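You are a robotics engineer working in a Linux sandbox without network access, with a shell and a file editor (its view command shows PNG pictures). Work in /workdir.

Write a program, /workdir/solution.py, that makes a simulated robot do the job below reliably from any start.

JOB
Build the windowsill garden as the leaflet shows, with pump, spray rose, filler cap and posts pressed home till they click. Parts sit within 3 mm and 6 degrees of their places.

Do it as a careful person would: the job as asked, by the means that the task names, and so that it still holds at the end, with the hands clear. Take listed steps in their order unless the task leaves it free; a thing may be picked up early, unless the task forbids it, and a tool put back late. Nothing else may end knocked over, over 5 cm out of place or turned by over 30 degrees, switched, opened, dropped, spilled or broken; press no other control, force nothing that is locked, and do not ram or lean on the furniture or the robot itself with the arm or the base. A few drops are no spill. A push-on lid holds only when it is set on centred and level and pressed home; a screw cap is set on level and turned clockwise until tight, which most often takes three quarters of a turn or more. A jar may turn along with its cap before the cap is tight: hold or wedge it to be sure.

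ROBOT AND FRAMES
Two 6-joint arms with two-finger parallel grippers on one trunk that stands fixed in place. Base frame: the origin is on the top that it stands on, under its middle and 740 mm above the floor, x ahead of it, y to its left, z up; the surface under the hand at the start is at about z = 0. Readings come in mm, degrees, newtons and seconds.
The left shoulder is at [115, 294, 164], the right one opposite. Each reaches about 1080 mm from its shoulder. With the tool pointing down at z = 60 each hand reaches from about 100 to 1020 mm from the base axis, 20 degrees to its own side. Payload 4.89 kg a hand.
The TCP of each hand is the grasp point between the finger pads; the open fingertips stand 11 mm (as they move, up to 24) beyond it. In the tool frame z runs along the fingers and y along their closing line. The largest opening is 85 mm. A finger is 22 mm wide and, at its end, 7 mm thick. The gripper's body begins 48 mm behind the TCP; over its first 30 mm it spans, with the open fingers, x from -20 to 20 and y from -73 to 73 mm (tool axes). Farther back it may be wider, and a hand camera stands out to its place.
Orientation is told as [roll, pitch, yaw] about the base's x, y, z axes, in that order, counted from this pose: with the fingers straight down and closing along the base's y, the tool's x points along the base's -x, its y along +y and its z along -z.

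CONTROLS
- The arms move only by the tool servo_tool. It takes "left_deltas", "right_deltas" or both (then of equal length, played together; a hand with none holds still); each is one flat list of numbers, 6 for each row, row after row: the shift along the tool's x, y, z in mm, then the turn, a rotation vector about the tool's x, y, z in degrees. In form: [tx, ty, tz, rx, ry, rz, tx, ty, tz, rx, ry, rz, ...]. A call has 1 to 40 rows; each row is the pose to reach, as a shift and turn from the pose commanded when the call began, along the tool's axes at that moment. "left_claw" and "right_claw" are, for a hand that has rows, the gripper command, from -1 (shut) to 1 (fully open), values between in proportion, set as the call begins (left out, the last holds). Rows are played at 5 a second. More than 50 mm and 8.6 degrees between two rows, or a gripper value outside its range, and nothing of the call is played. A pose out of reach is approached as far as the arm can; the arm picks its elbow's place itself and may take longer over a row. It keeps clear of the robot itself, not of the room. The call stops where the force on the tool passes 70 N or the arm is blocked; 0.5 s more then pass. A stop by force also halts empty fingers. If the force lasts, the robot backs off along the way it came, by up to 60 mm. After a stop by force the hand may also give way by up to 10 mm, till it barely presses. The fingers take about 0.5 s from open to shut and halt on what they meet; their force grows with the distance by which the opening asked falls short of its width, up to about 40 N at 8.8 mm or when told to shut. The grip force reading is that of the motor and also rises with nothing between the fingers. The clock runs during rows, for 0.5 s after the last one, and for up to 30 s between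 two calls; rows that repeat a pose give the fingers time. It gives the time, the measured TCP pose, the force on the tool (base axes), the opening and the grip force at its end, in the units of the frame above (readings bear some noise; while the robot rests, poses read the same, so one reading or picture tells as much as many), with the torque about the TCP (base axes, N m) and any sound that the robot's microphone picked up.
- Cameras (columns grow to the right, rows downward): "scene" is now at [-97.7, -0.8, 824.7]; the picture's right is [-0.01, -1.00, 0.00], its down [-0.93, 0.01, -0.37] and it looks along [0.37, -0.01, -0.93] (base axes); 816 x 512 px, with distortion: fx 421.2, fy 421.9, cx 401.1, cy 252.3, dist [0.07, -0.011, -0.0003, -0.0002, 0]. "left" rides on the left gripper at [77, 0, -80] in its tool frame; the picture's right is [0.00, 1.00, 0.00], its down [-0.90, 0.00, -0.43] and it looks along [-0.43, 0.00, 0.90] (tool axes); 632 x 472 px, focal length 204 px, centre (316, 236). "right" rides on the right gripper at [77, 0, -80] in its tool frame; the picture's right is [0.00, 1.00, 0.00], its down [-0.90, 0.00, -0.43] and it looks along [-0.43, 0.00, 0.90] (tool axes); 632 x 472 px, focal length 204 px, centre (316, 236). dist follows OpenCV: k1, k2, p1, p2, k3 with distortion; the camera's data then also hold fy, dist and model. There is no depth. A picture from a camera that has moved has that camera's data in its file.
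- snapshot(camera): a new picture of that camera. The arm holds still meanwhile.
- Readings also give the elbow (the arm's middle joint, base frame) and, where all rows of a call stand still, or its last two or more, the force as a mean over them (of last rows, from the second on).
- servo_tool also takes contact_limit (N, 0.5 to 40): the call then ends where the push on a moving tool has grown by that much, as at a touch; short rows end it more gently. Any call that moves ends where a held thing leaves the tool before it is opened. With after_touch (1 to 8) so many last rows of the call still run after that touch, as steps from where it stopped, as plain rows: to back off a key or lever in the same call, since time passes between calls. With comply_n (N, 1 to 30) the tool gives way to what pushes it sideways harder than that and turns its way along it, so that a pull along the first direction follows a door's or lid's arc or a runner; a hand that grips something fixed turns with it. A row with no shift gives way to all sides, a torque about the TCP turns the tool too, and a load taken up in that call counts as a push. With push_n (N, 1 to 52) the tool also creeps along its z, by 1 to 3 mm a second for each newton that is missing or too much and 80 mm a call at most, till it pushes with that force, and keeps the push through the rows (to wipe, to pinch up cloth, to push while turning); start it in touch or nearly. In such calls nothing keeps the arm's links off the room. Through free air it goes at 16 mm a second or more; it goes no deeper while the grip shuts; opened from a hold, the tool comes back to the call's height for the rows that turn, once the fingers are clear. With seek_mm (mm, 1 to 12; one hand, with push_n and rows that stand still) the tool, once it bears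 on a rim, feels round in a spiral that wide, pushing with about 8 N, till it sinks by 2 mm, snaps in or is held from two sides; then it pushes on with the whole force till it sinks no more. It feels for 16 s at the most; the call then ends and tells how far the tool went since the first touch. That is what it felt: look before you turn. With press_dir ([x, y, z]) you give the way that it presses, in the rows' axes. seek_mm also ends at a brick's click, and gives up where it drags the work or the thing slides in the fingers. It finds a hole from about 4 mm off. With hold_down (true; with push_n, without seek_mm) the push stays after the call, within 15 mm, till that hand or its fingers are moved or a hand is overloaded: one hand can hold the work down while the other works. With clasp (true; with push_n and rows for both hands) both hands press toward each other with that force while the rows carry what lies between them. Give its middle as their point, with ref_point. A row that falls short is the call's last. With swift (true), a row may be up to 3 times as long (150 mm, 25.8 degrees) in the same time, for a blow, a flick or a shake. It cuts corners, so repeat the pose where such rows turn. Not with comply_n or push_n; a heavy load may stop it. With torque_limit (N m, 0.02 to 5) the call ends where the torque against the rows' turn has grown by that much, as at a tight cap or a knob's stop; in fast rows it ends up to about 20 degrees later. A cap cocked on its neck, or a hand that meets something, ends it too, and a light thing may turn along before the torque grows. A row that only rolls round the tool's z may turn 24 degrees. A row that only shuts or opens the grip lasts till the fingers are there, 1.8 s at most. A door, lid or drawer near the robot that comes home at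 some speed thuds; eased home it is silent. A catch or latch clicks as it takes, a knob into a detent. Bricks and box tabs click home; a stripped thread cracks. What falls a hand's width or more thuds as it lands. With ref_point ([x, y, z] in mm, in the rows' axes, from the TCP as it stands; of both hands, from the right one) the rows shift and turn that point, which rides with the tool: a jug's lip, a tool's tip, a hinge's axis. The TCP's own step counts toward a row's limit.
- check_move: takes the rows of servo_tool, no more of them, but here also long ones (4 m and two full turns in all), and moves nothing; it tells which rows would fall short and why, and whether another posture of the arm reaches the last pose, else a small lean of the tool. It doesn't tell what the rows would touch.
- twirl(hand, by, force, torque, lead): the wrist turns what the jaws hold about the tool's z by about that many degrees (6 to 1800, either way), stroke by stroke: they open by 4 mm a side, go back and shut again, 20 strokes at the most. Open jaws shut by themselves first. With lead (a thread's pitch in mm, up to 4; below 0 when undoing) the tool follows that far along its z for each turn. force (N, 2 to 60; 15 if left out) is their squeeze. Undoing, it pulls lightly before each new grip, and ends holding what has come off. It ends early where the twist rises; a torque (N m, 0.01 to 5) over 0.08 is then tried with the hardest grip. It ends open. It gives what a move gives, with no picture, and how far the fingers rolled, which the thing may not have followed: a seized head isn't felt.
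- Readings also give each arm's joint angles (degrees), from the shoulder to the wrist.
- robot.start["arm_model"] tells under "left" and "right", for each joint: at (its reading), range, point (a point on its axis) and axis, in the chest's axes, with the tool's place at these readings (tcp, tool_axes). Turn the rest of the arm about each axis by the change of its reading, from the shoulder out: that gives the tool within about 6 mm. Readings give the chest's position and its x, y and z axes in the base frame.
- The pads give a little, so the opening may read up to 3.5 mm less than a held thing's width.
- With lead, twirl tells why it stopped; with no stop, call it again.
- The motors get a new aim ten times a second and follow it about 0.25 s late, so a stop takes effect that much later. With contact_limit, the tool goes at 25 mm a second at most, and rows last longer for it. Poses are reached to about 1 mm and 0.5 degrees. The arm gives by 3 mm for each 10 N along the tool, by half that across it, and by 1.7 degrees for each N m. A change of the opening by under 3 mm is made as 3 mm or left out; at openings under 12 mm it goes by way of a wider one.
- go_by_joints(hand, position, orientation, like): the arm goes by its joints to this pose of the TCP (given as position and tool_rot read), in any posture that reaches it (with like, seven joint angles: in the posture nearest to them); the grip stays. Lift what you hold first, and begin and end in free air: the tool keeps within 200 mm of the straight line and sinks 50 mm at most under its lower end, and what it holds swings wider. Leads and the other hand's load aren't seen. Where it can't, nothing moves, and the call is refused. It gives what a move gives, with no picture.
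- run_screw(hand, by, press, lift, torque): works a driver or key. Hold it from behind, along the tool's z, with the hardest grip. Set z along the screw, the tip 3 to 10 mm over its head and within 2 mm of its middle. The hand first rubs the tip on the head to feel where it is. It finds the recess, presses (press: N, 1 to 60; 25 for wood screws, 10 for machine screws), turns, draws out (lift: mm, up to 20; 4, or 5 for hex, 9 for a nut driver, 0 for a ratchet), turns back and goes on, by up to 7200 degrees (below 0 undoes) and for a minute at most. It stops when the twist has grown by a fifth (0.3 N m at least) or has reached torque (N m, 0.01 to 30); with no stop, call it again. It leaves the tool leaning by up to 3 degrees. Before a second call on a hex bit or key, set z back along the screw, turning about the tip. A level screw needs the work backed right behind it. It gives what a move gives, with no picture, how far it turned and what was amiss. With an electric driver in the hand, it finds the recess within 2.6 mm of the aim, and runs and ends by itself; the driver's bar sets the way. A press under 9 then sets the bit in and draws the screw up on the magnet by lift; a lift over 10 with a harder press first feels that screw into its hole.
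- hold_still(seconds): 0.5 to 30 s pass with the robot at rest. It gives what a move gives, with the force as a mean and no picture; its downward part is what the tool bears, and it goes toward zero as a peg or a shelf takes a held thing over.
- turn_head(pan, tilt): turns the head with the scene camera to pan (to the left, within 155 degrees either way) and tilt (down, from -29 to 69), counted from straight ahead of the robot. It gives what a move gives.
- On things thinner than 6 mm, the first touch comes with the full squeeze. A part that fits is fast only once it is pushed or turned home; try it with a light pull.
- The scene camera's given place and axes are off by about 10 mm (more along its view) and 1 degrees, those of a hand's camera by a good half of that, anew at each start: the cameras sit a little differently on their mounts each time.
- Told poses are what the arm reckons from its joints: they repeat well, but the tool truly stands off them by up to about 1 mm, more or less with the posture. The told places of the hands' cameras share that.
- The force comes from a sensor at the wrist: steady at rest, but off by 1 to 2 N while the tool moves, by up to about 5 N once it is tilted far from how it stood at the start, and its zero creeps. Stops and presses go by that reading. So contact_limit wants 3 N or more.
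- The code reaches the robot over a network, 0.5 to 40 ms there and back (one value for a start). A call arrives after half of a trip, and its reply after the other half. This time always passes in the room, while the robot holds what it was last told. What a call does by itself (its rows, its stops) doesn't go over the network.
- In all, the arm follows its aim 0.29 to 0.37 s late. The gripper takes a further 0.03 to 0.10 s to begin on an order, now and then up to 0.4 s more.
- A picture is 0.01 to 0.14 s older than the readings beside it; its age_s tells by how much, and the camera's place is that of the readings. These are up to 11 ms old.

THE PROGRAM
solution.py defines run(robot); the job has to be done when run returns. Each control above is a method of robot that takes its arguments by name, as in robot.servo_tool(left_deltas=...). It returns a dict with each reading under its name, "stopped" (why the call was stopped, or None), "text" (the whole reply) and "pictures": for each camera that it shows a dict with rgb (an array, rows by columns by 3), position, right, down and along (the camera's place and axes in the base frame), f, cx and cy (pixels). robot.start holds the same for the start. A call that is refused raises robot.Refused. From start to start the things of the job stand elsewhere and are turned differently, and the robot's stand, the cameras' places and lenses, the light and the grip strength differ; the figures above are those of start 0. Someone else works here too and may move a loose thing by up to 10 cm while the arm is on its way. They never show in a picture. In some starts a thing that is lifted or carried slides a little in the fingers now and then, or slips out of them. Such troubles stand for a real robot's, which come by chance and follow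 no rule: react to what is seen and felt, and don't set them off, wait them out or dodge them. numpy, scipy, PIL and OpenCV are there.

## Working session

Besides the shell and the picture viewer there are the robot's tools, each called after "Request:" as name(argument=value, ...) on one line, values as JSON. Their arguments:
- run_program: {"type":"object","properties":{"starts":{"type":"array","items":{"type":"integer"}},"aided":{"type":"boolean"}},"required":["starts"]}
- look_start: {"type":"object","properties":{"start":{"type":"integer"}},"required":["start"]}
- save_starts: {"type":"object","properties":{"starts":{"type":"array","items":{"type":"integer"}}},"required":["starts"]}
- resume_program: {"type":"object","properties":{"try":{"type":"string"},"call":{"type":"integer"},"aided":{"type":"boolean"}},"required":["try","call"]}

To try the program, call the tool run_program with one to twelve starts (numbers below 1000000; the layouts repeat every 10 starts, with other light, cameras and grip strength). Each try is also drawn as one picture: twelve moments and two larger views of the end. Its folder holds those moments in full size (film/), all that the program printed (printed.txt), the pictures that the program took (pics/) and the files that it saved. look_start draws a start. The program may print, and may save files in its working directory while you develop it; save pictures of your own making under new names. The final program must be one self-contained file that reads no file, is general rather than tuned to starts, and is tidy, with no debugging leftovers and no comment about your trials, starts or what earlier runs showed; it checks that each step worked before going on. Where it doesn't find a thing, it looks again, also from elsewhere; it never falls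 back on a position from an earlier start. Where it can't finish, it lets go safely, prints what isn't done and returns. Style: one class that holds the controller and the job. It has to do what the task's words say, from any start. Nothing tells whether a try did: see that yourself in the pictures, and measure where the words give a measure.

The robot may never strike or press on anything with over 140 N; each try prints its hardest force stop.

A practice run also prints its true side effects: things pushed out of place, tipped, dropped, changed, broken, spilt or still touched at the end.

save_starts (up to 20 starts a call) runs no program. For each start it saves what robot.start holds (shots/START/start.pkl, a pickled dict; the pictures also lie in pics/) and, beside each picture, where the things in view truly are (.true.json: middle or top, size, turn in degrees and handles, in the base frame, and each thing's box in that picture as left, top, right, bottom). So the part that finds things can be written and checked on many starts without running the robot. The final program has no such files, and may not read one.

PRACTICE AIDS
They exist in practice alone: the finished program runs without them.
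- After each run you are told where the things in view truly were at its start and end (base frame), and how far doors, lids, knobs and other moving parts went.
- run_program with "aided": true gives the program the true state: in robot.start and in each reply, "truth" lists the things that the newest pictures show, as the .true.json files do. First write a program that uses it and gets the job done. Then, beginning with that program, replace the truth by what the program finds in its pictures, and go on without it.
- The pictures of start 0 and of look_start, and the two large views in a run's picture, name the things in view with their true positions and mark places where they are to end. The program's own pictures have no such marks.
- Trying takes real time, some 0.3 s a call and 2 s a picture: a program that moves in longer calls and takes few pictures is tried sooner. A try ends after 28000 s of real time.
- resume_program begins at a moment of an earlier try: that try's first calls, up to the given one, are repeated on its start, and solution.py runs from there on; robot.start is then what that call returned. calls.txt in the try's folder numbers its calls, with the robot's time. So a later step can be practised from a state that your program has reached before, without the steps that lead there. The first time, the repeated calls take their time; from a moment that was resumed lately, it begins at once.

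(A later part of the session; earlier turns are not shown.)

```bash
cd /workdir; cat src/40_vision* src/45_detect*
```

```text
    # ------------------------------------------------------------------ pictures and model fitting

    def make_view(self, hand, picture):
        axes = np.stack([picture[name] for name in ('right', 'down', 'along')], 1)
        told = shift(*picture['position'])
        told[:3, :3] = Rotation.from_matrix(axes).as_matrix()
        return SimpleNamespace(hand=hand, told=told, tool=self.tool(hand), opening=self.opening(hand),
                               joints={name: self.joints(name) for name in HANDS},
                               focal=np.array([picture['f'], picture.get('fy', picture['f'])]),
                               centre=np.array([picture['cx'], picture['cy']]) - 0.5,
                               lens=np.array(picture.get('dist', np.zeros(5)), float),
                               rgb=np.array(picture['rgb']), maps={})

    def snap(self, hand):
        self.rest(hand)
        self.views.append(self.make_view(hand, self.robot.snapshot(camera=hand)['pictures'][hand]))
        return self.views[-1]

    def camera(self, view):
        return view.told @ self.mount[view.hand]

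    def project(self, view, points, camera=None):
        """Pixel places of points; far outside the picture for those behind the camera."""
        camera = self.camera(view) if camera is None else camera
        local = (points - camera[:3, 3]) @ camera[:3, :3]
        flat = np.where(local[..., 2:] > 5, local[..., :2] / np.maximum(local[..., 2:], 5), 9.0)
        if view.lens.any():
            squared = np.minimum((flat ** 2).sum(-1, keepdims=True), 4.0)
            flat = flat * (1 + view.lens[0] * squared + view.lens[1] * squared ** 2)
        return flat * view.focal + view.centre

    @staticmethod
    def sample(image, pixels):
        """An image's values at pixel places of any array shape."""
        flat = np.reshape(pixels, (-1, 2)).astype(np.float32)
        padded = np.resize(flat, (len(flat) // 1024 + 1, 1024, 2))
        values = cv2.remap(image, padded, None, cv2.INTER_LINEAR, borderMode=cv2.BORDER_REPLICATE)
        return values.reshape((-1,) + image.shape[2:])[:len(flat)].reshape(pixels.shape[:-1] + image.shape[2:])

    @staticmethod
    def contrast(view):
        """The picture as brightness and two stressed colour differences, smoothed, in hundredths of a level."""
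        if 'contrast' not in view.maps:
            mix = np.array([[33, 34, 33], [70, -70, 0], [30, 30, -60]], np.float32)
            view.maps['contrast'] = np.int16(cv2.GaussianBlur(view.rgb.astype(np.float32) @ mix.T, (0, 0), 0.6))
        return view.maps['contrast']

    def unhidden(self, view):
        """The mask of the pixels that are clear of the hand's own fingers."""
        height, width = view.rgb.shape[:2]
        if 'fingers' not in view.maps:
            mask = np.zeros((height, width), np.uint8)
            mask[3:-3, 3:-3] = 1
            tip, inner = fingertip(view.opening), view.opening / 2
            pieces = [[(x, y, z) for x in (-12.5, 12.5) for y in (inner - 1.5, inner + 14) for z in (tip + 1.5, tip - 40)],
                      [(x, y, z) for x in (-20, 20) for y, z in ((inner - 2, tip - 38), (inner + 32, tip - 42),
                                                                 (75, -75), (10, -70))],
                      [(x, y, z) for x in (-38, 38) for y in (0, 40) for z in (-72, -90)] + [(0, 0, -46), (0, 30, -46)]]
            for piece in pieces:
                for side in (-1, 1):
                    corners = self.project(view, carry(view.tool, np.multiply(piece, [1, side, 1])))
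                    cv2.fillConvexPoly(mask, cv2.convexHull(corners.round().astype(np.int32)), 0)
            view.maps['fingers'] = mask
        return view.maps['fingers']

    def uncovered(self, view, pixels):
        return self.sample(self.unhidden(view), pixels) > 0

    @staticmethod
    def outline(form, eye):
        """The edges of a shape that can be seen from a point, both in the shape's own frame."""
        edges = [form.edges]
        for low_radius, bottom, high_radius, top in form.cones:
            slope = (high_radius - low_radius) / (top - bottom)
            cosine = (low_radius + slope * (eye[2] - bottom)) / max(norm(eye[:2]), 1e-6)
            if abs(cosine) < 0.9:
                for angle in np.arctan2(eye[1], eye[0]) + np.arccos(cosine) * np.array([-1, 1]):
                    out = np.array([np.cos(angle), np.sin(angle), 0])
                    edges.append(line(low_radius * out + bottom * UP, high_radius * out + top * UP))
        edges = np.concatenate(edges)
        if form.hollow:
            return edges
        rays = eye - edges[:, :3]
        steps = np.r_[np.arange(2.0, 30, 2.0), np.arange(30.0, 150, 3.0)][:, None]
        depth = distance_to_blocks(edges[:, None, :3] + steps * (rays / norm(rays)[:, None])[:, None], form.blocks)
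        return edges[depth.min(axis=(1, 2)) > -0.4]

    def in_sight(self, view, points, blocks):
        """Whether points lie in the picture with none of the blocks before them."""
        seen = self.uncovered(view, self.project(view, points))
        if len(blocks) and seen.any():
            eye = self.camera(view)[:3, 3]
            rays = points[seen][:, None] + np.linspace(0.02, 0.9, 28)[:, None] * (eye - points[seen])[:, None]
            near = distance_to_blocks(rays[::6], blocks).min(axis=(0, 1)) < 40
            if near.any():
                seen[seen] = distance_to_blocks(rays, blocks[near]).min(axis=(1, 2)) > 0.0
        return seen

    def cross_edges(self, view, pose, form, offsets, blocks):
        """The visible edges of a shape, their pixel places and normals, and the picture's slopes across them."""
        edges = self.outline(form, carry(inverse(pose), [self.camera(view)[:3, 3]])[0])
        edges = edges[self.in_sight(view, carry(pose, edges[:, :3]), blocks)]
        pixels = self.project(view, carry(pose, edges[:, :3]))
        along = self.project(view, carry(pose, edges[:, :3] + edges[:, 3:])) - pixels
        along /= np.maximum(norm(along), 1e-6)[:, None]
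        across = along[:, ::-1] * [-1, 1]
        places = (pixels[:, None, None] + across[:, None, None] * offsets[:, None, None]
                  + along[:, None, None] * np.array([-1.2, 0, 1.2])[:, None])
        profile = self.sample(self.contrast(view), places).mean(2) / 100
        level = profile[..., 0].mean(1, keepdims=True) + 40
        return edges, pixels, across, norm(profile[:, 2:] - profile[:, :-2]) / level

    def clarity(self, views, pose, form, *ignored):
        """The share of a shape's edges that stand out from their surroundings, however faint they are."""
        offsets = np.arange(-7, 7.1, 0.5)
        slopes = np.concatenate([self.cross_edges(view, pose, form, offsets, self.screens(view, *ignored))[-1]
                                 for view in views])
        if not len(slopes):
            return 0.0
        near = slopes[:, np.abs(offsets[1:-1]) <= 1].max(1)
        around = np.percentile(slopes[:, np.abs(offsets[1:-1]) >= 2], 60, axis=1)
        return np.clip((near - 1.3 * around) / (0.6 * near + 0.004), 0, 1).sum() / (len(slopes) + 3)

    def match_edges(self, view, pose, form, reach, blocks=()):
        """Looks across each visible edge of a shape for the nearest strong edge in the picture."""
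        offsets = np.arange(-reach - 1.5, reach + 1.6, 0.5)
        edges, pixels, across, strength = self.cross_edges(view, pose, form, offsets, blocks)
        before, here, after = strength[:, :-2], strength[:, 1:-1], strength[:, 2:]
        merit = np.where((here >= before) & (here > after), here / (here + 0.08), 0)
        merit = merit * np.exp(-0.5 * (offsets[2:-2] / (0.6 * reach + 0.3)) ** 2)
        rows, best = np.arange(len(edges)), merit.argmax(1)
        before, here, after = before[rows, best], here[rows, best], after[rows, best]
        found = offsets[2:-2][best] + 0.25 * (after - before) / np.maximum(2 * here - before - after, 1e-6)
        weight = np.where(merit[rows, best] > 0, here ** 2 / (here ** 2 + 0.025 ** 2), 0)
        found = np.where(weight > 0, found, 0)
        return SimpleNamespace(view=view, edges=edges, pixels=pixels + across * found[:, None], across=across,
                               weight=weight, offset=found)

    def trace(self, view, thing):
        """A shape made of those edges of a thing that a picture shows, each set just where it is seen."""
        match = self.match_edges(view, thing.pose, thing.form, 2, self.screens(view, thing))
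        camera = inverse(thing.pose) @ self.camera(view)
        depth = (match.edges[:, :3] - camera[:3, 3]) @ camera[:3, 2]
        match.edges[:, :3] += (match.across * (match.offset * depth)[:, None] / view.focal) @ camera[:3, :2].T
        return SimpleNamespace(edges=match.edges[match.weight > 0.4], cones=(), hollow=True)

    def misfit(self, match, pose, camera=None, softness=0.6):
        """Weighted pixel distances to the matched edges, with large ones softened."""
        away = ((self.project(match.view, carry(pose, match.edges[:, :3]), camera) - match.pixels) * match.across).sum(1)
        return np.sign(away) * np.sqrt(match.weight * np.log1p((away / softness) ** 2))

    def fit(self, views, pose, form, spread, reaches=(5, 3, 1.5), ignored=(), frame=None):
        """Fits a shape's pose to the pictures; also tells the share of its edges that the pictures bear out.

        spread is the doubt about each of the three shifts and turns, in the given frame or at the shape's origin.
        """
        frame = shift(*pose[:3, 3]) if frame is None else frame
        spread, local = np.array(spread, float), inverse(frame) @ pose
        free = np.eye(6)[spread > 0] * spread

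        def posed(values):
            return frame @ twist(values @ free) @ local

        def matched(values, reach):
            return [self.match_edges(view, posed(values), form, reach, blocks) for view, blocks in zip(views, screens)]

        values, screens = np.zeros(len(free)), [self.screens(view, *ignored) for view in views]
        for reach in reaches:
            matches = matched(values, reach)
            values = least_squares(lambda trial: np.concatenate(
                [trial] + [self.misfit(match, posed(trial), None, 0.3 * reach) for match in matches]),
                values, max_nfev=12).x
        return posed(values), self.support(matched(values, 1.5))

    def edge_map(self, view, slack):
        """For eight directions, how much more of an edge lies within slack pixels than is usual nearby."""
        if ('edges', slack) not in view.maps:
            image = cv2.GaussianBlur(self.contrast(view) / np.float32(100), (0, 0), 0.55)
            level = cv2.blur(image[..., 0], (9, 9)) + 40
            dx, dy = (cv2.Sobel(image, cv2.CV_32F, a, 1 - a, scale=1 / 8) for a in (1, 0))
            xx, xy, yy = (cv2.GaussianBlur((a * b).sum(-1), (0, 0), 0.7) for a, b in ((dx, dx), (dx, dy), (dy, dy)))
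            disc = cv2.getStructuringElement(cv2.MORPH_ELLIPSE, (2 * slack + 1,) * 2)
            layers = []
            for angle in np.arange(8) * np.pi / 8:
                cos, sin = float(np.cos(angle)), float(np.sin(angle))
                along = np.sqrt(np.maximum(cos * cos * xx + 2 * cos * sin * xy + sin * sin * yy, 0))
                across = np.sqrt(np.maximum(xx + yy - along ** 2, 0))
                strength = np.maximum(across - 1.5 * along, 0) / level
                layer = cv2.dilate(strength / (strength + 0.015), disc)
                layers.append(layer - 0.7 * cv2.GaussianBlur(layer, (0, 0), 5 + slack))
            view.maps['edges', slack] = (np.array(layers) * 125).astype(np.int8)
        return view.maps['edges', slack]

    def edge_evidence(self, view, poses, edges, slack):
        """For each pose, the summed edge strength along the given edges and the number of them in the picture."""
        total, count = [], []
        layers = self.edge_map(view, slack)
        for some in np.array_split(poses, len(poses) // 500 + 1):
            pixels = self.project(view, carry(some, edges[:, :3]))
            along = self.project(view, carry(some, edges[:, :3] + edges[:, 3:])) - pixels
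            layer = np.rint(np.arctan2(along[..., 1], along[..., 0]) * 8 / np.pi).astype(int) % 8
            seen = self.uncovered(view, pixels)
            column, row = np.moveaxis(np.rint(pixels * seen[..., None]).astype(int), -1, 0)
            total.append((layers[layer, row, column] * seen).sum(1, dtype=float) / 125)
            count.append(seen.sum(1))
        return np.concatenate(total), np.concatenate(count)

    def rate(self, views, poses, edges, slack):
        total, count = sum((self.edge_evidence(view, poses, edges, slack) for view in views), np.zeros((2, len(poses))))
        return total / (count + 0.7 * len(edges))

    def search(self, views, form, centre, reach, step, yaw_step, slack, by_colour=False):
        """The likeliest upright poses of a shape within reach (x, y, yaw) of a pose, best first."""
        def around(pose, halves, steps):
            axes = [np.arange(-int(half / by), int(half / by) + 1) * by for half, by in zip(halves, steps)]
            return pose @ flat_poses(*[axis.ravel() for axis in np.meshgrid(*axes)])

        steps = np.array([step, step, yaw_step])
        poses = around(centre, reach, steps)
        if by_colour and views:
            spots = carry(poses, np.linspace(form.paint.min(0), form.paint.max(0), 7))
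            colour = sum(self.sample(self.tint(view, form.colour), self.project(view, spots))
                         * self.uncovered(view, self.project(view, spots)).astype(np.float32) for view in views)
            poses = poses[np.argsort(-np.sqrt(colour).sum(1))[:8000]]
        rating, found = self.rate(views, poses, form.marks, slack), []
        for _ in range(6):
            best = poses[rating.argmax()]
            rating[(norm(poses[:, :2, 3] - best[:2, 3]) < 2.5 * step)
                   & (poses[:, :2, 0] @ best[:2, 0] > np.cos(np.radians(2.5 * yaw_step)))] = -1
            fine = around(best, steps, steps / 3)
            fine_rating = self.rate(views, fine, form.marks, slack - 2)
            found.append((fine_rating.max(), fine[fine_rating.argmax()]))
        for view, used in product(views, (slack, slack - 2)):
            del view.maps['edges', used]
        return [pose for _, pose in sorted(found, key=lambda one: -one[0])]

    def calibrate(self, views, things, reaches):
        """Fits both cameras' mounts and the places of upright things to the same pictures."""
        scale = np.array([6.0, 6.0, 10.0, 0.8, 0.8, 0.8])
        for reach in reaches:
            matches = [(index, self.match_edges(view, thing.pose, SHAPES[thing.kind], reach, self.screens(view, thing)))
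                       for index, thing in enumerate(things) for view in views]

            def unpack(values):
                return ({hand: twist(part * scale) for hand, part in zip(HANDS, values[:12].reshape(2, 6))},
                        [thing.pose @ flat_poses(*part) for thing, part in zip(things, values[12:].reshape(-1, 3))])
< truncated lines 247-277 >
...np.percentile(seen.max(1), 20))] + 12.0)
            self.table_tone[hand] = np.float32(np.median(tone - tone.mean(1, keepdims=True), 0))

    def tint(self, view, colour):
        """How much each pixel has of a colour; the step from the table to a thing of that colour is about 1."""
        if colour not in view.maps:
            tones = np.log(cv2.GaussianBlur(view.rgb, (0, 0), 0.6) + np.float32(12)) - self.table_tone[view.hand]
            red, green, blue = np.moveaxis(tones, -1, 0)
            hues = red - green, blue - (red + green) / 2
            share = np.prod([np.clip(np.minimum(hue - low, high - hue) / 0.16 + 0.5, 0, 1)
                             for hue, (low, high) in zip(hues, COLOURS[colour])], 0)
            view.maps[colour] = np.uint8(50 * np.maximum(share * (5.6 - green) / 0.7 if colour == 'black' else share, 0))
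        return view.maps[colour] / np.float32(50)

    def silhouette(self, view, pose, form):
        """Pixel places round the coloured part of a shape, and the outward directions there."""
        hulls = [cv2.convexHull(np.float32(self.project(view, carry(pose, piece))))[:, 0] for piece in form.pieces]
        found = []
        for hull in hulls:
            ring = np.r_[hull, hull[:1]]
            lengths = np.r_[0, np.cumsum(norm(np.diff(ring, axis=0)))]
            points = np.transpose([np.interp(np.arange(32) / 32 * lengths[-1], lengths, axis) for axis in ring.T])
            along = np.roll(points, -1, 0) - np.roll(points, 1, 0)
            outward = along[:, ::-1] * [1, -1] / np.maximum(norm(along), 1e-6)[:, None]
            found += [np.r_[point, way] for point, way in zip(points, outward)
                      if all(cv2.pointPolygonTest(other, tuple(point + 1.5 * way), False) < 0 for other in hulls)]
        return np.hsplit(np.reshape(found, (-1, 4)), 2)

    def fill(self, view, pose, form, offsets=((0, 0, 0),)):
        """The share of a shape's outline at which its colour ends, for each of some small shifts."""
        points, outward = self.silhouette(view, pose, form)
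        middle = carry(pose, [form.middle])
        points = points + (self.project(view, middle + offsets) - self.project(view, middle))[:, None]
        inner, outer, farther = (self.sample(self.tint(view, form.colour), points + reach * outward)
                                 for reach in (-1.7, 1.7, 4.5))
        seen = self.uncovered(view, points + 4.5 * outward)
        return (np.clip((inner - np.maximum(outer, farther)) / 0.45, 0, 1) * seen).sum(1) / (seen.sum(1) + 3)

    def remoteness(self, view, points):
        """The distance from the camera to points, counted as longer where the view of them is flat."""
        rays = self.camera(view)[:3, 3] - points
        return norm(rays) / np.clip(1.4 * rays[..., 2] / norm(rays), 0.1, 1)

    def shows(self, view, point, within=CLOSE):
        return self.remoteness(view, point) < within and self.in_sight(view, point[None], self.screens(view))[0]

    def witnesses(self, views, pose, form, *ignored):
        """The nearest few views that show most of a shape."""
        points = carry(pose, (form.paint[::len(form.paint) // 12 + 1] + form.middle) / 2 + UP)
        ranges = [self.remoteness(view, points.mean(0)) for view in views]
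        found = [(distance, view) for distance, view in sorted(zip(ranges, views), key=lambda pair: pair[0])
                 if self.in_sight(view, points, self.screens(view, *ignored)).mean() > 0.6]
        return [view for distance, view in found[:4] if distance < 2 * found[0][0]]

    def settle(self, views, pose, form, *ignored, reaches=(4, 3, 2, 1.5), leaning=False):
        """Fits a resting shape to the pictures; gives its pose and how well they bear it out."""
        spread = (5, 5, 5, 10, 10, 10) if leaning else (6, 6, 0, 0, 0, 0 if form.round and abs(pose[2, 2]) > 0.999 else 8)
        pose, support = self.fit(views, pose, form, spread, reaches, ignored, shift(*carry(pose, [form.middle])[0]))
        if len(form.ends):
            lengthwise = np.eye(3)[np.ptp(form.paint, axis=0).argmax()]
            poses = pose @ [shift(*way * lengthwise) for way in range(-110, 111)]
            pose = poses[self.rate(views, poses, form.ends, 1).argmax()]
            pose, support = self.fit(views, pose, form, spread, reaches[-3:], ignored, shift(*carry(pose, [form.middle])[0]))
        if colour_of(form, pose) is None:
            return pose, self.clarity(views, pose, form, *ignored)
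        return pose, (support + np.mean([self.fill(view, pose, form) for view in views])) / 2

    def likeness(self, view, form, stance, places):
        """For each of some places, how much one picture looks like a shape there."""
        middle, sizes, eye = carry(stance, [form.middle])[0], np.ptp(form.paint, axis=0), self.camera(view)[:3, 3]
        if colour_of(form, stance):
            pixels = self.project(view, places + middle)[:, None]
            compass = circle(1.0, 0)[::2, :2] * (view.focal[0] / norm(places + middle - eye))[:, None, None]
            inner, outer = (self.sample(self.tint(view, form.colour), pixels + size * compass).mean(1)
                            for size in (0.3 * sizes.min(), 0.9 * min(sizes.max(), 2 * sizes.min())))
            return np.clip(inner - outer, -0.3, 1.5)
        x, y, z = places.T
        if abs(stance[2, 2]) < 0.9:
            return np.max([self.edge_evidence(view, flat_poses(x, y, yaw, z) @ stance, form.edges[::4], 2)[0]
                           for yaw in range(0, 180, 15)], 0) / len(form.edges[::4])
        edges = self.outline(form, np.array([400.0, 0, 500]))[::2]
        poses = flat_poses(x, y, np.degrees(np.arctan2(eye[1] - y, eye[0] - x)), z)
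        return self.edge_evidence(view, poses, edges, 1 + (eye[2] < 350))[0] / len(edges)

    def hints(self, views, form, stance, places):
        """For each of some places, how much the pictures that show it speak for a shape there."""
        middles = places + carry(stance, [form.middle])[0]
        values, weights = np.zeros((2, len(views), len(places)))
        for view, value, weight in zip(views, values, weights):
            near = self.in_sight(view, middles, ()) & (norm(middles - self.camera(view)[:3, 3]) < 800)
            if near.any():
                value[near] = self.likeness(view, form, stance, places[near])
                weight[near] = np.minimum(350 / self.remoteness(view, places[near]), 1) ** 2
        striking = np.argsort(-(values * weights).max(0, initial=0))[:4000]
        for (view, weight), some in product(zip(views, weights), np.array_split(np.sort(striking), 20)):
            weight[some] *= self.in_sight(view, middles[some], self.screens(view))
        return (values * weights).sum(0) / (weights.sum(0) + 0.05)

    def lay(self, views, form, guesses, offsets):
        """The few guessed poses in which a shape best meets the pictures, each moved by the best of some offsets."""
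        shifts, found = np.array([shift(*offset) for offset in offsets]), []
        for pose in guesses:
            poses, rating = shifts @ pose, 0
            for view in views:
                eye = carry(inverse(pose), [self.camera(view)[:3, 3]])[0]
                edges = self.outline(form, eye)[::2]
                rating = rating + self.edge_evidence(view, poses, edges, 1 + (norm(eye) < 350))[0] / len(edges)
                if colour_of(form, pose):
                    rating += self.fill(view, pose, form, shifts[:, :3, 3]) / 2
            found.append((rating.max(), poses[rating.argmax()]))
        return [pose for _, pose in sorted(found, key=lambda one: -one[0])[:4]]

    def identify(self, views, kind, stances, place):
        """Score, kind and pose of what best explains the pictures of a place: that part, or one that looks like it."""
        rivals = [(kind, stance) for stance in stances]
        rivals += [(RIVALS[kind], stance) for stance in SHAPES[RIVALS[kind]].stances[:2]] if kind in RIVALS else []
        views, found = self.witnesses(views, shift(*place) @ stances[0], SHAPES[kind]), [(0.0, kind, None)]
        for name, stance in rivals if views else ():
            form = SHAPES[name]
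            yaws = [0] if form.round and abs(stance[2, 2]) > 0.99 else range(0, 360, 12)
            for guess in self.lay(views, form, flat_poses(*place[:2], yaws, place[2]) @ stance,
                                  product(range(-16, 17, 2), repeat=2)):
                pose, score = self.settle(views, guess, form)
                found.append((score, name, pose))
        return max(found, key=lambda one: one[0])

    def sightings(self, views, kind, places, stances):
        """Score, kind and pose of what is seen at the places that most look like a kind of part."""
        form, found = SHAPES[kind], []
        for group in [stances] if colour_of(form, stances[0]) else [[stance] for stance in stances]:
            rating = np.max([self.hints(views, form, stance, places) for stance in group], 0)
            least = max(0.4 * rating.max(initial=0), 0.1 if colour_of(form, group[0]) else 0.04)
            for _ in range(8):
                if rating.max(initial=0) > least:
                    place = places[rating.argmax()]
                    rating[norm(places - place) < 30] = 0
                    found.append(self.identify(views, kind, group, place))
        return [(score, name, pose) for score, name, pose in found if score > 0.35 and self.has_room(SHAPES[name], pose)]

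    def has_room(self, form, pose):
        """Whether a shape can be at a pose, for all that is known to be around it."""
        gaps = distance_to_blocks(carry(pose, np.r_[[form.middle], form.skin]), self.screens(self.views[-1])).min(1)
        return gaps[0] > 4 and gaps.clip(-8, 0).mean() > -0.8

    def leaning(self, views, kind, point):
        """Score, kind and pose of sightings near a point, for a part that may lean on something or stick in a hole."""
        form, found = SHAPES[kind], []
        if len(form.rolls):
            return self.askew(views[-4:], kind)
        centred = shift(*-form.middle)
        middles = np.array(list(product(range(-100, 101, 5), range(-100, 101, 5), range(10, 140, 5)))) + point * [1, 1, 0]
        middles = np.concatenate([some[distance_to_blocks(some, self.solids()).min(1) > 3]
                                  for some in np.array_split(middles, 12)])
        rating = self.hints(views, form, centred, middles)
        turns = [turn('z', yaw) @ turn('y', tilt) @ turn('z', spin) for tilt in range(0, 181, 20)
                 for yaw in np.linspace(0, 360, int(1 + 17 * np.sin(np.radians(tilt))), endpoint=False)
                 for spin in range(0, 1 if form.round else 180, 45)]
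        for _ in range(2):
            middle = middles[rating.argmax()]
            rating[norm(middles - middle) < 30] = -1
            seeing = self.witnesses(views, shift(*middle) @ centred, form)
            for guess in self.lay(seeing, form, shift(*middle) @ turns @ centred,
                                  product(range(-9, 10, 3), repeat=3)) if seeing else ():
                pose, score = self.settle(seeing, guess, form, reaches=(5, 4, 3, 2, 1.5), leaning=True)
                found.append((score - 0.06, kind, pose))
        return found

    def straight_edges(self, views, longest):
        """For each straight edge that two pictures may both show in free space, a pose at its end with x along it."""
        fans, found = [], [np.empty((0, 2, 3))]
        for view in views:
            ends = cv2.createLineSegmentDetector().detect(np.uint8(16 * np.sqrt(np.float32(view.rgb[..., 0]))))[0].reshape(-1, 2, 2)
            ends = ends[(norm(ends[:, 1] - ends[:, 0]) > 18) & self.uncovered(view, ends).all(1)]
            flat = cv2.undistortPoints(((ends - view.centre) / view.focal).reshape(-1, 1, 2), np.eye(3), view.lens)
            rays = np.c_[flat[:, 0], np.ones(len(flat))].reshape(-1, 2, 3) @ self.camera(view)[:3, :3].T
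            fans.append((self.camera(view)[:3, 3], rays / norm(rays)[..., None]))
        for (eye, rays), (other_eye, others) in permutations(fans, 2):
            normals = np.cross(others[:, 0], others[:, 1])
            ranges = (normals @ (other_eye - eye))[:, None, None] / np.einsum('mk,nek->mne', normals, rays)
            ends = eye + ranges[..., None] * rays
            toward, lengths = ends.mean(2) - other_eye, norm(ends[:, :, 1] - ends[:, :, 0])
            between = (toward @ others.transpose(0, 2, 1)).min(2) / norm(toward) > others.prod(1).sum(1)[:, None]
            found.append(ends[between & (lengths > 60) & (lengths < longest + 15) & (ranges.min(2) > 60)
                              & (np.abs(ends[..., 2] - 125) < 125).all(2)])
        ends = np.concatenate(found)
        ends = ends[distance_to_blocks(ends.mean(1), self.screens(views[-1])).min(1) > 2]
        starts, (x, y, z) = np.r_[ends[:, 0], ends[:, 1]], np.r_[ends[:, 1] - ends[:, 0], ends[:, 0] - ends[:, 1]].T
        return (flat_poses(starts[:, 0], starts[:, 1], np.degrees(np.arctan2(y, x)), starts[:, 2])
                @ turn('y', -np.degrees(np.arctan2(z, np.hypot(x, y)))))

    def askew(self, views, kind):
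        """Score, kind and pose of sightings of a long part that may lie at any height and slope."""
        form = SHAPES[kind]
        poses = (self.straight_edges(views, np.ptp(form.paint, axis=0).max())[:, None] @ form.rolls).reshape(-1, 4, 4)
        poses = poses[carry(poses, form.skin[:12])[..., 2].min(1, initial=0) > -8]
        rating, found = self.rate(views, poses, form.marks, 2) if len(poses) else np.zeros(0), []
        best = poses[[index for index in np.argsort(-rating)[:300] if self.has_room(form, poses[index])]]
        while len(best) and len(found) < 8:
            seeing, pose = self.witnesses(views, best[0], form), best[0]
            best = best[norm(carry(best, form.skin[:4]) - carry(pose, form.skin[:4])).max(1) > 30]
            if len(seeing) > 1:
                pose, score = self.settle(seeing, pose, form, reaches=(5, 4, 3, 2, 1.5), leaning=True)
                if form.round and tilt_of(pose) < 4:
                    pose = shift(*carry(pose, [form.middle])[0] - form.middle)
                found.append((score - 0.06, kind, pose))
        return found

    def in_seats(self, views, kind):
        """Score, kind and pose of what is seen in the open seats of a part, should it have fallen into one."""
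        form, found = SHAPES[kind], []
        for seat in [self.tank.pose @ shift(*place) for name, _, place in STEPS if name == kind]:
            top = carry(seat, [form.blocks[:, 7].max() * UP])
            seeing = [view for view in views if self.shows(view, top[0])]
            if len(seeing) > 1:
                pose, support = self.fit(seeing, seat, form, (1.5, 1.5, 3, 0, 0, 0), (4, 2.5, 1.5))
                found.append((support + 0.08, kind, pose))
        return [one for one in found if one[0] > SURE]
```

```bash
cd /workdir; cat src/50_world* src/55_survey*
```

```text
    # ------------------------------------------------------------------ what is known of the surroundings

    @staticmethod
    def blocks_of(kind, pose):
        """Upright blocks that cover a thing at a pose."""
        blocks = SHAPES[kind].blocks.copy()
        middles = carry(pose, np.c_[blocks[:, :2], blocks[:, 6:].mean(1)])
        half = np.c_[blocks[:, 3:5], (blocks[:, 7] - blocks[:, 6]) / 2]
        yaw = heading(pose)
        if tilt_of(pose) > 8:
            yaw = np.degrees(np.arctan2(pose[1, 2], pose[0, 2]))
            half[:, :2] += blocks[:, 5:6]
            half = half @ np.abs(turn('z', -yaw) @ pose)[:3, :3].T
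            blocks[:, 5] = 0
        return np.c_[middles[:, :2], np.full(len(blocks), yaw), half[:, :2], blocks[:, 5],
                     middles[:, 2] - half[:, 2], middles[:, 2] + half[:, 2]]

    def solids(self, *ignored):
        kept = [thing for thing in self.things if not any(thing is other for other in ignored)]
        return np.concatenate([MAST] + [self.blocks_of(thing.kind, thing.pose) for thing in kept])

    def obstacles(self, *ignored):
        """Lost things still count where they were; until the table is found, so does all low space ahead."""
        if self.table is None:
            return np.r_[MAST, [block(1000, 0, 650, 1500, 0, 420)]]
        return np.concatenate([self.solids(self.carried, *ignored)]
                              + [self.blocks_of(ghost.kind, ghost.pose) for ghost in self.ghosts])

    def screens(self, view, *ignored):
        """All that may hide something in a picture, the arms included."""
        if 'arms' not in view.maps:
            view.maps['arms'] = np.array([
                drum(0.9 * radius, z - 0.8 * radius, z + 0.8 * radius, x, y) for hand in HANDS
                for centres, radii in self.arm_balls(hand, view.joints[hand])[:4 + (hand != view.hand)]
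                for (x, y, z), radius in zip(centres[0], radii) if radius > 15])
        return np.r_[self.solids(*ignored), view.maps['arms']]

    def add(self, kind, pose, fallen=False):
        self.things.append(SimpleNamespace(kind=kind, form=SHAPES[kind], pose=pose, seat=None, fallen=fallen))
        if not self.missing(kind):
            self.ghosts = [ghost for ghost in self.ghosts if ghost.kind != kind]
        return self.things[-1]

    def lose(self, thing):
        self.things = [other for other in self.things if other is not thing]
        self.ghosts = [ghost for ghost in self.ghosts if ghost is not thing] + [thing]

    def all_of(self, kind):
        return [thing for thing in self.things if thing.kind == kind]

    def free_places(self, step, gap, *ignored, back=470):
        """A grid of places on the table that keep a gap from all that is known."""
        places = carry(self.table.pose, [(x, y, 0) for x in range(-620, 621, step) for y in range(-470, back + 1, step)])
        blocks = np.r_[self.solids(*ignored), [drum(70, 0, 100, SHOULDER[0], side * SHOULDER[1]) for side in (-1, 1)]]
        blocks = blocks[blocks[:, 6] < 40]
        return np.concatenate([some[distance_to_blocks(some + 8 * UP, blocks).min(1) > gap]
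                               for some in np.array_split(places, len(places) // 4000 + 1)])

    def landing_places(self):
        """A fine grid of places where a fallen part may lie: on or behind the table, on deck or holder, in the tank."""
        places = [self.free_places(5, 5, back=600)]
        for thing in self.all_of('deck') + self.all_of('holder') + [self.tank] * (self.base() is self.tank):
            half_x, half_y, level = thing.form.blocks[0, [3, 4, 7]]
            grid = carry(thing.pose, list(product(np.arange(5 - half_x, half_x, 5), np.arange(5 - half_y, half_y, 5), [level])))
            places.append(grid[distance_to_blocks(grid + 8 * UP, self.solids()).min(1) > 6])
        return np.concatenate(places)

    def on_top(self, point):
        """A point, raised out of whatever low thing stands there."""
        column = point + np.arange(160, -1, -5)[:, None] * UP
        free = np.logical_and.accumulate(distance_to_blocks(column, self.solids()).min(1) > 7)
        return column[max(free.sum() - 1, 0)]

    def base(self):
        """The large part of the garden that is best seen from above."""
        return next((deck for deck in self.all_of('deck') if deck.seat is not None), self.tank)

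    def move_garden(self, pose):
        """Takes a new pose of the garden's base, for all that is seated."""
        change = pose @ inverse(self.base().pose)
        for thing in self.things:
            if thing.seat is not None:
                thing.pose = change @ thing.pose


    # ------------------------------------------------------------------ looking around

    def look_at(self, point, distance, hands=HANDS, ignored=()):
        """Takes a picture of a point from a side that it has not been seen from; None if there is no way to."""
        earlier = np.array([self.camera(view)[:3, 3] - point for view in self.views] + [1e4 * UP])
        earlier = earlier[norm(earlier) < 1.6 * distance]
        choices = []
        for hand in hands:
            yaw, pitch, stretch = (axis.ravel() for axis in np.meshgrid(np.arange(0, 360, 20), [-45, -20, 0, 20],
                                                                        [1.0, 1.3, 1.7]))
            poses = turn('z', yaw) @ turn('y', pitch) @ DOWNWARD
            sights = poses[:, :3, :3] @ SIGHT
            eyes = point - sights * (distance * stretch)[:, None]
            poses[:, :3, 3] = eyes - poses[:, :3, :3] @ CAMERA
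            joints = self.postures(hand, poses)
            for k in np.flatnonzero(np.isfinite(joints).all(1)):
                sameness = (-earlier @ sights[k] / norm(earlier)).max(initial=0.6)
                choices.append((np.abs((joints[k] - self.joints(hand)) * JOINT_WEIGHT).max() / 80 + 4 * stretch[k]
                                + abs(pitch[k] + 15) / 40 + 8 * sameness + (not self.parked(self.other(hand)))
                                + self.random.uniform(0, 0.3), hand, poses[k], joints[k], eyes[k]))
        blocks, solids, tries = self.obstacles(), self.solids(*ignored), 6
        for _, hand, pose, joints, eye in sorted(choices, key=lambda choice: choice[0])[:200]:
            if (distance_to_blocks(np.linspace(point, eye, 40)[3:], solids).min() > 3
                    and self.clearance(hand, joints, blocks, floor=PART_HEIGHT)[0] > TRAVEL_MARGIN + 5):
                if self.make_way(hand) and self.travel(hand, pose):
                    return self.snap(hand)
                tries -= 1
                if not tries:
                    break
        return None

    def overview(self, turned):
        """Pictures all round from high up, with each hand in turn."""
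        for hand in HANDS:
            self.park(self.other(hand))
            side = self.mirror(hand)
            for x, yaw, pitch in ((480, -75, 0), (480, 0, -22), (480, 80, 0), (400, 140, 8)):
                pose = shift(x, -150 - 2 * turned, 470) @ turn('z', yaw + turned) @ turn('y', pitch) @ DOWNWARD
                self.travel(hand, side @ pose @ side)
                self.snap(hand)

    def find_workplace(self):
        """Finds tank, deck, table and leaflet in the pictures so far, and sets the cameras right by them."""
        views, self.things, self.table = self.views, [], None
        self.mount = {hand: np.eye(4) for hand in HANDS}
        for kind in ('tank', 'deck'):
            self.add(kind, self.search(views, SHAPES[kind], shift(450, -50), (350, 560, 90), 16, 6, 4)[0])
        if min(self.calibrate(views, self.things, (8, 6, 4, 3, 2, 1.5)).values()) < 0.55:
            return False
        self.tank = self.things[0]
        # The tank stands toward the back of the table.
        poses = np.array([self.search(views, SHAPES['table'], self.tank.pose @ turn('z', flip) @ shift(y=-130),
                                      (120, 100, 10), 15, 2, 4)[0] for flip in (0, 180)])
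        self.table = self.add('table', poses[self.rate(views, poses, SHAPES['table'].marks, 2).argmax()])
        self.add('leaflet', self.search(views, SHAPES['leaflet'], self.table.pose @ shift(0, 200), (520, 200, 24),
                                        16, 6, 4)[0])
        self.calibrate(views, self.things, (4, 3, 2, 1.5))
        self.balance(views, self.table)
        return True

    def find_large(self, kind):
        """Finds a long thing that lies on the table, looking from elsewhere as long as the pictures leave a doubt."""
        form, self.sought = SHAPES[kind], []
        for looks in range(8):
            poses = self.search(self.views, form, self.table.pose, (620, 470, 90), 14, 6 if form.colour else 10, 4,
                                form.colour is not None)
            seen = [(self.witnesses(self.views, pose, form), pose) for pose in poses]
            fits = [self.settle(views, pose, form, reaches=(6, 4, 3, 2, 1.5)) for views, pose in seen if views]
            if len(form.rolls) and any(ghost.kind == kind for ghost in self.ghosts):
                fits += [(pose, score) for score, _, pose in self.askew(self.views[-4:], kind)]
            pose, score = max(fits + [(None, 0)], key=lambda one: one[1])
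            if score > SURE + 0.1 - 0.015 * looks:
                return self.add(kind, pose)
            middle = carry(pose, [form.middle])[0] if score > 0.45 else None
            if middle is None or any(norm(middle - other) < 100 for other in self.sought):
                middle = self.least_seen()
            self.sought.append(middle)
            self.look_at(middle, 350)
        return None

    def least_seen(self):
        """The free part of the table that the pictures so far show worst; near where a thing was lost, if one was."""
        places = self.free_places(30, 15) + 20 * UP
        seen = sum(self.in_sight(view, places, self.screens(view)) * (300 / norm(places - self.camera(view)[:3, 3])) ** 3
                   for view in self.views) + sum(norm(places - point) < 110 for point in self.sought)
        want = np.exp(-2.5 * seen) * np.ones(len(places))
        for ghost in self.ghosts[-1:]:
            want *= np.exp(-norm(places - ghost.pose[:3, 3]) / 120)
        return places[(np.clip(1 - norm(places[:, None] - places) / 200, 0, 1) @ want * want ** 0.3).argmax()]

    def missing(self, kind):
        return len(self.all_of(kind)) < SHAPES[kind].count

    def find_small(self, places, kinds, fallen, least=0.0):
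        """Adds the missing parts that close pictures surely show, and gives the places of doubtful sightings.

        How a fallen part lies is believed only once it has been seen from three sides.
        """
        found, doubts = [], []
        for kind in filter(self.missing, kinds):
            stances = SHAPES[kind].stances[:2 if kind == 'dome' else None]
            stances = stances if fallen else stances[kind == 'pump':][:1]
            found += self.sightings(self.views, kind, places, stances) + (self.in_seats(self.views, kind) if fallen else [])
            if (fallen and self.sought and sum(self.shows(view, self.sought[-1]) for view in self.views) > 2
                    and all(score < SURE + 0.15 or name != kind for score, name, _ in found)):
                found += [one for one in self.leaning(self.views, kind, self.sought[-1]) if one[0] > 0.35]
        found = [(score - 0.1 * self.strayed(kind, middle), kind, pose, middle,
                  sum(self.shows(view, self.on_top(middle)) for view in self.views))
                 for score, kind, pose in found for middle in carry(pose, [SHAPES[kind].middle])]
        for score, kind, pose, middle, sides in sorted(found, key=lambda one: -one[0] - 0.06 * fallen * min(one[4], 2)):
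            others = doubts + [carry(thing.pose, [thing.form.middle])[0] for thing in self.all_of(kind)]
            if self.missing(kind) and all(norm(middle - other) > 25 for other in others):
                if sides > 2 * fallen and score > SURE - 0.03 * fallen * min(sides - 1, 4):
                    thing = self.add(kind, pose, fallen)
                    if fallen and kind in TELLING:
                        self.orient(thing)
                elif score > least and len(doubts) < sum(SHAPES[kind].count - len(self.all_of(kind)) for kind in kinds):
                    doubts.append(middle)
        return doubts

    def strayed(self, kind, point):
        """From 0 to 1, how oddly far a point is from where a part of a kind was lost."""
        return min((np.clip((norm((ghost.pose[:3, 3] - point)[:2]) - 100) / 300, 0, 1)
                    for ghost in self.ghosts if ghost.kind == kind), default=0)

    def hunt(self, kinds, fallen=False):
        """Looks at doubtful sightings and badly seen places until no part of these kinds is missing."""
        self.sought = []
        for looks in range(16):
            # Weak sightings get only every other look, so that they can't keep the search from going on.
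            least = (SURE - 0.05) * (fallen and looks % 2)
            doubts = self.find_small(self.landing_places() if fallen else self.free_places(5, 6), kinds, fallen, least)
            if not any(map(self.missing, kinds)):
                break
            doubts += [carry(ghost.pose, [ghost.form.middle])[0] for ghost in self.ghosts[::-1] if ghost.kind in kinds]
            doubts = [point for point in map(self.on_top, doubts)
                      if sum(norm(point - other) < 30 for other in self.sought) < 2 + fallen]
            known, doubts = len(self.views), doubts[:1] if fallen else doubts
            for point in sorted(doubts, key=lambda place: place[1]):
                if not any(self.shows(view, point, CLOSE - 30) for view in self.views[known:]):
                    self.look_at(point, 150 + np.ptp(SHAPES[kinds[0]].skin, axis=0).max() if fallen else 230)
            self.sought += doubts or [self.least_seen()]
            if not doubts:
                self.look_at(self.sought[-1], 330)

    def orient(self, thing, least=-np.inf):
        """Turns a thing over or round if the pictures show its telling marks that way, with at least that evidence."""
        flip, marks = TELLING[thing.kind]
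        views = self.witnesses(self.views, thing.pose, thing.form, thing)

        def evidence(pose):
            matches = [self.match_edges(view, pose, marks, 1.5, self.screens(view, thing)) for view in views]
            if marks.colour:
                return sum(self.sample(self.tint(match.view, marks.colour), match.pixels).sum() for match in matches)
            return (self.support(matches) - PRESENT) * sum(len(match.edges) for match in matches)

        if views and (abs(thing.pose[2, 2]) < 0.5 or thing.kind in ('deck', 'cap')):
            turned = self.settle(views, thing.pose @ flip, thing.form, thing)[0]
            if evidence(turned) > max(evidence(thing.pose), least):
                thing.pose = turned

    def find_posts(self, holder, least=0.0):
        """Adds the missing posts that stand in the holder."""
        form = SHAPES['post']
        poses = [holder.pose @ shift(x, 0, 32 - POST_FOOT) for x in (-50, 0, 50)]
        fits = [self.settle(views, pose, form, reaches=(2, 1.5)) for pose in poses
                for views in [self.witnesses(self.views, pose, form)] if views]
        for pose, score in sorted(fits, key=lambda one: -one[1]):
            if self.missing('post') and score > least and all(norm(pose - post.pose).max() > 20 for post in self.all_of('post')):
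                self.add('post', pose)

    def seek(self, kind):
        """Looks for what is missing of a kind, first where it last was."""
        self.views = []
        for ghost in self.ghosts:
            for _ in range(2 * (ghost.kind == kind and kind not in SMALL_PARTS)):
                self.look_at(self.on_top(carry(ghost.pose, [ghost.form.middle])[0]), 300)
        if kind == 'post':
            self.seek_holder()
        if kind not in LONG_PARTS:
            self.hunt([kind], True)
        elif self.find_large(kind) and kind == 'deck':
            self.look_at(self.things[-1].pose[:3, 3] + 15 * UP, 220, ignored=self.things[-1:])
            self.orient(self.things[-1])

    def seek_holder(self):
        """Looks for missing posts in their holder, which may have been moved."""
        for holder in self.all_of('holder'):
            views = self.witnesses(self.views, holder.pose, holder.form, holder)
            if views and not self.confirm(holder, views[:1], SURE):
                for post in self.all_of('post'):
                    if post.seat is None and tilt_of(post.pose) < 8:
                        self.lose(post)
        holder = self.find_large('holder') if self.missing('holder') else self.all_of('holder')[0]
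        if holder:
            self.find_posts(holder, SURE - 0.08)

    def seek_garden(self):
        """Finds the garden again, should it have been moved."""
        base, self.views = self.base(), []
        seated = [thing for thing in self.things if thing.seat is not None]
        for _ in range(3):
            self.look_at(base.pose[:3, 3] + 50 * UP, 380, ignored=seated)
        poses = self.search(self.views, base.form, base.pose, (130, 130, 48), 12, 6, 4)
        fits = [(base.pose, 0.5)]
        for pose in poses:
            self.move_garden(pose)
            fits.append(self.fit(self.views, pose, base.form, (6, 6, 0, 0, 0, 4), (6, 4, 3, 2, 1.5), [base]))
        self.move_garden(max(fits, key=lambda one: one[1])[0])

    def survey(self):
        """Finds everything on the table and calibrates the hand cameras on tank and deck."""
        for hand in HANDS:
            self.rise(hand)
        for turned in (0, 30, -30):
            self.overview(turned)
            if self.find_workplace():
                break
        else:
            return False
        deck, holder = self.all_of('deck')[0], self.find_large('holder')
        if holder is None:
            return False
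        self.find_posts(holder)
        for hand in HANDS[::-1]:
            for thing, height, count in ((self.tank, 50, 4), (deck, 15, 1)):
                for _ in range(count):
                    self.look_at(thing.pose[:3, 3] + height * UP, 220, [hand], [thing])
        self.tank.pose = max(self.tank.pose @ turn('z', [0, 180]), key=lambda pose: sum(
            self.fill(view, pose, self.tank.form)[0] for view in self.views if (inverse(pose) @ self.camera(view))[1, 3] < -120))
        self.orient(deck)
        self.calibrate(self.views, [self.tank, deck, holder], (3, 2, 1.5, 1.5))
        self.tank.seat = np.eye(4)
        self.find_large('bar')
        self.hunt(SMALL_PARTS)
        return True
```

```bash
cd /workdir; cat src/60_grasp*
```

```text
    # ------------------------------------------------------------------ choosing grasps

    @staticmethod
    def grasps(thing):
        """The ways to take a thing as it rests: its pose in the hand, the width, and the tool poses that give both."""
        pose, found = thing.pose, []
        ground = carry(pose, thing.form.skin)[:, 2].min()
        for rank, (width, x, z, depth, axis) in enumerate(GRIPS[thing.kind]):
            if axis is not None and abs(pose[2, axis]) > 0.5:
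                continue
            middle = carry(pose, [[x, 0, z]])[0]
            standing = axis is None and abs(pose[2, 2]) > 0.999
            closing = pose[:3, axis] if axis is not None else pose[:3, 1] if standing else np.cross(UP, pose[:3, 2])
            spins = np.arange(0, 360, 15) if standing else np.arange(-30, 31, 15) if axis is None else np.zeros(1)
            for turned in range(0, 360, 360 if standing else 30 if axis is None and abs(pose[2, 2]) > 0.97 else 180):
                level = (turn('z', np.degrees(np.arctan2(closing[1], closing[0])) - 90)
                         @ turn('x', np.degrees(np.arcsin(closing[2]))) @ turn('z', turned))
                for pitch in (0, 15, -15, 30, -30, 42, -42, 52, -52, 62, -62):
                    sunk = depth * np.cos(np.radians(pitch)) + 11 * abs(np.sin(np.radians(pitch))) + 2.5 + ground - middle[2]
                    tool = (shift(*middle + max(sunk, 0) * UP) @ level @ turn('y', pitch) @ DOWNWARD
                            @ shift(z=depth - fingertip(width)))
                    held = inverse(tool) @ pose
                    across, along, deep = carry(held, thing.form.paint).T
                    if (sunk > depth + 3 or distance_to_blocks(carry(inverse(held), [PALM]), thing.form.blocks).min() < 25
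                            or ((abs(across) < 12) & (abs(along) > width / 2 + 1) & (deep < fingertip(width))).any()):
                        continue
                    seats = x == 0 and abs(held[1, 2]) < 0.03 and -held[2, 2] > np.cos(np.radians(SEAT_TILT.get(thing.kind, 2)))
                    found.append(SimpleNamespace(held=held, width=width, seats=seats, cost=1.2 * rank + max(sunk, 0) / 4,
                                                 tools=pose @ turn('z', spins) @ inverse(held)))
        return found

    def effort(self, hand, tools, opening, blocks, beside):
        """How awkward each tool pose is to come down to; infinite where that can't be done."""
        costs = np.full(len(tools), np.inf)
        tilts = np.degrees(np.arccos(np.clip(-tools[:, 2, 2], -1, 1)))
        joints = [self.postures(hand, shift(z=height) @ tools) for height in (0, 30, 60, HOVER)]
        kept = np.flatnonzero(np.isfinite(joints).all((0, 2)) & (tilts < 66))
        gaps = np.full(len(tools), np.inf)
        for level, margin in zip(joints, (1.0, 2.0, 3.0, 5.0)):
            if len(kept):
                gap = self.clearance(hand, level[kept], blocks, opening, floor=-20.0, beside=beside)
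                gaps[kept] = np.minimum(gaps[kept], gap)
                kept = kept[gap > margin]
        if len(kept):
            room = np.minimum(joints[0] - JOINT_LOW, JOINT_HIGH - joints[0])[kept].min(1)
            low = self.clearance(hand, joints[0][kept], MAST, opening, beside=beside) < 1.0
            body = self.clearance(hand, joints[0][kept], MAST, opening, floor=-np.inf, beside=beside)
            sight = carry(tools[kept], np.linspace(CAMERA, (fingertip(opening) - 8) * UP, 16)[:-2])
            blind = distance_to_blocks(sight, blocks).min(axis=(1, 2)) < 4
            costs[kept] = np.where(low, np.inf, tilts[kept] / 12 + 16 / (gaps[kept] + 1) + 10 / (room + 4) + 5 * blind
                                   + 30 / (body + 4) + np.abs(joints[0][kept, 5]) / 300
                                   + np.maximum(joints[0][kept, 0] - 70, 0) / 8)
        return costs

    def spots(self, thing, stance):
        """Poses at free places near the tank in which a thing can be set down for a new grip, with their costs."""
        stance = shift(*-carry(stance, [thing.form.middle])[0, :2], -carry(stance, thing.form.skin)[:, 2].min()) @ stance
        size = norm(carry(stance, thing.form.skin)[:, :2]).max()
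        places, blocks = self.free_places(40, 20, thing), self.obstacles(thing)
        room = distance_to_blocks(places + 20 * UP, blocks).min(1) - size
        headroom = distance_to_blocks(places + 130 * UP, blocks).min(1)
        rim = (TABLE - np.abs(carry(inverse(self.table.pose), places)[:, :2])).min(1) - size
        cost = (norm(places - self.tank.pose[:3, 3]) / 300 + 3 * (norm(places - thing.pose[:3, 3]) < 60)
                + ([80, 100, 250] / np.maximum(np.c_[room - 15, headroom, rim], 1)).sum(1))
        chosen = []
        for index in cost.argsort():
            if len(chosen) < 14 and (norm(places[chosen] - places[index]) > 100).all():
                chosen.append(index)
        chosen, yaws = (axis.ravel() for axis in np.meshgrid(chosen, np.arange(SPOT_TURNS) * 360 / SPOT_TURNS))
        ends = flat_poses(*places[chosen, :2].T, yaws) @ stance
        blocked = distance_to_blocks(carry(ends, thing.form.skin), blocks).min(axis=(1, 2)) < 25
        return SimpleNamespace(seated=False, ends=ends, costs=np.where(blocked, np.inf, RELAY + cost[chosen] - cost.min()))

    def destinations(self, thing, seat):
        """Sets of poses that a thing may be put in, with their costs: its seat, then the steps that lead there."""
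        goal = None
        if seat is not None:
            ends = seat @ turn('z', np.arange(0, 360, SYMMETRY.get(thing.kind, 15)))
            goal = SimpleNamespace(seated=True, ends=ends, costs=np.zeros(len(ends)))
            yield goal
        stances = [stance for stance, least in ((np.eye(4), 0), (turn('y', 100), 143), (thing.pose, 37))
                   if tilt_of(thing.pose) >= least]
        for stance in thing.form.rests if thing.kind == 'post' else stances:
            step = self.spots(thing, stance)
            onward = self.onward(thing, step.ends, goal) if goal else np.zeros(len(step.ends))
            if thing.form.round and stance[2, 2] == 1:
                onward = np.tile(onward.reshape(SPOT_TURNS, -1).min(0), SPOT_TURNS)
            goal, step.costs = step, step.costs + onward
            yield goal

    def putting(self, grasp, hand, goal, blocks, beside):
        """What it costs to put a thing that is held in this way into each pose of a set."""
        if goal.seated and not grasp.seats:
            return np.full(len(goal.ends), np.inf)
        return goal.costs + self.effort(hand, goal.ends @ inverse(grasp.held), grasp.width + RELEASE, blocks, beside)

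    def onward(self, thing, starts, goal):
        """For each of some resting poses, what it costs to take a thing from there to a set of poses."""
        costs, blocks = np.full(len(starts), goal.costs.min() + 40), self.obstacles(thing)
        for grasp, hand in product(self.grasps(SimpleNamespace(kind=thing.kind, form=thing.form, pose=starts[0])), HANDS):
            put = self.putting(grasp, hand, goal, blocks, PARKED).min()
            if np.isfinite(put):
                picks = self.effort(hand, starts @ inverse(grasp.held), grasp.width + PLAY, blocks, PARKED)
                costs = np.minimum(costs, grasp.cost + picks + put)
        return costs

    def choose(self, thing, seat, setbacks):
        """The best way to bring a thing to its seat or a step nearer to that; None if there is none.

        Setbacks blur the costs, so that a way that has failed is not chosen again and again.
        """
        blocks, best = self.obstacles(thing), SimpleNamespace(cost=np.inf)
        for goal in self.destinations(thing, seat):
            for beside, grasp, hand in product(PARKINGS, self.grasps(thing), HANDS):
                start = grasp.cost + 3 * (beside is not PARKINGS[0]) + 0.5 * (not self.parked(self.other(hand)))
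                start += self.random.uniform(0, setbacks)
                if start + goal.costs.min() + np.degrees(np.arccos(-grasp.tools[0, 2, 2])) / 12 + 1 > best.cost:
                    continue
                picks = start + self.effort(hand, grasp.tools, grasp.width + PLAY, blocks, beside)
                picks += self.random.uniform(0, setbacks, len(picks))
                if picks.min() + goal.costs.min() + 1 < best.cost:
                    puts = self.putting(grasp, hand, goal, blocks, beside)
                    puts += self.random.uniform(0, setbacks, len(puts))
                    if picks.min() + puts.min() < best.cost:
                        best = SimpleNamespace(cost=picks.min() + puts.min(), hand=hand, beside=beside,
                                               seated=goal.seated, tool=grasp.tools[picks.argmin()], held=grasp.held,
                                               width=grasp.width, end=goal.ends[puts.argmin()], setbacks=setbacks)
            if best.cost < 2 * RELAY + 4:
                break
        return best if np.isfinite(best.cost) else None
```

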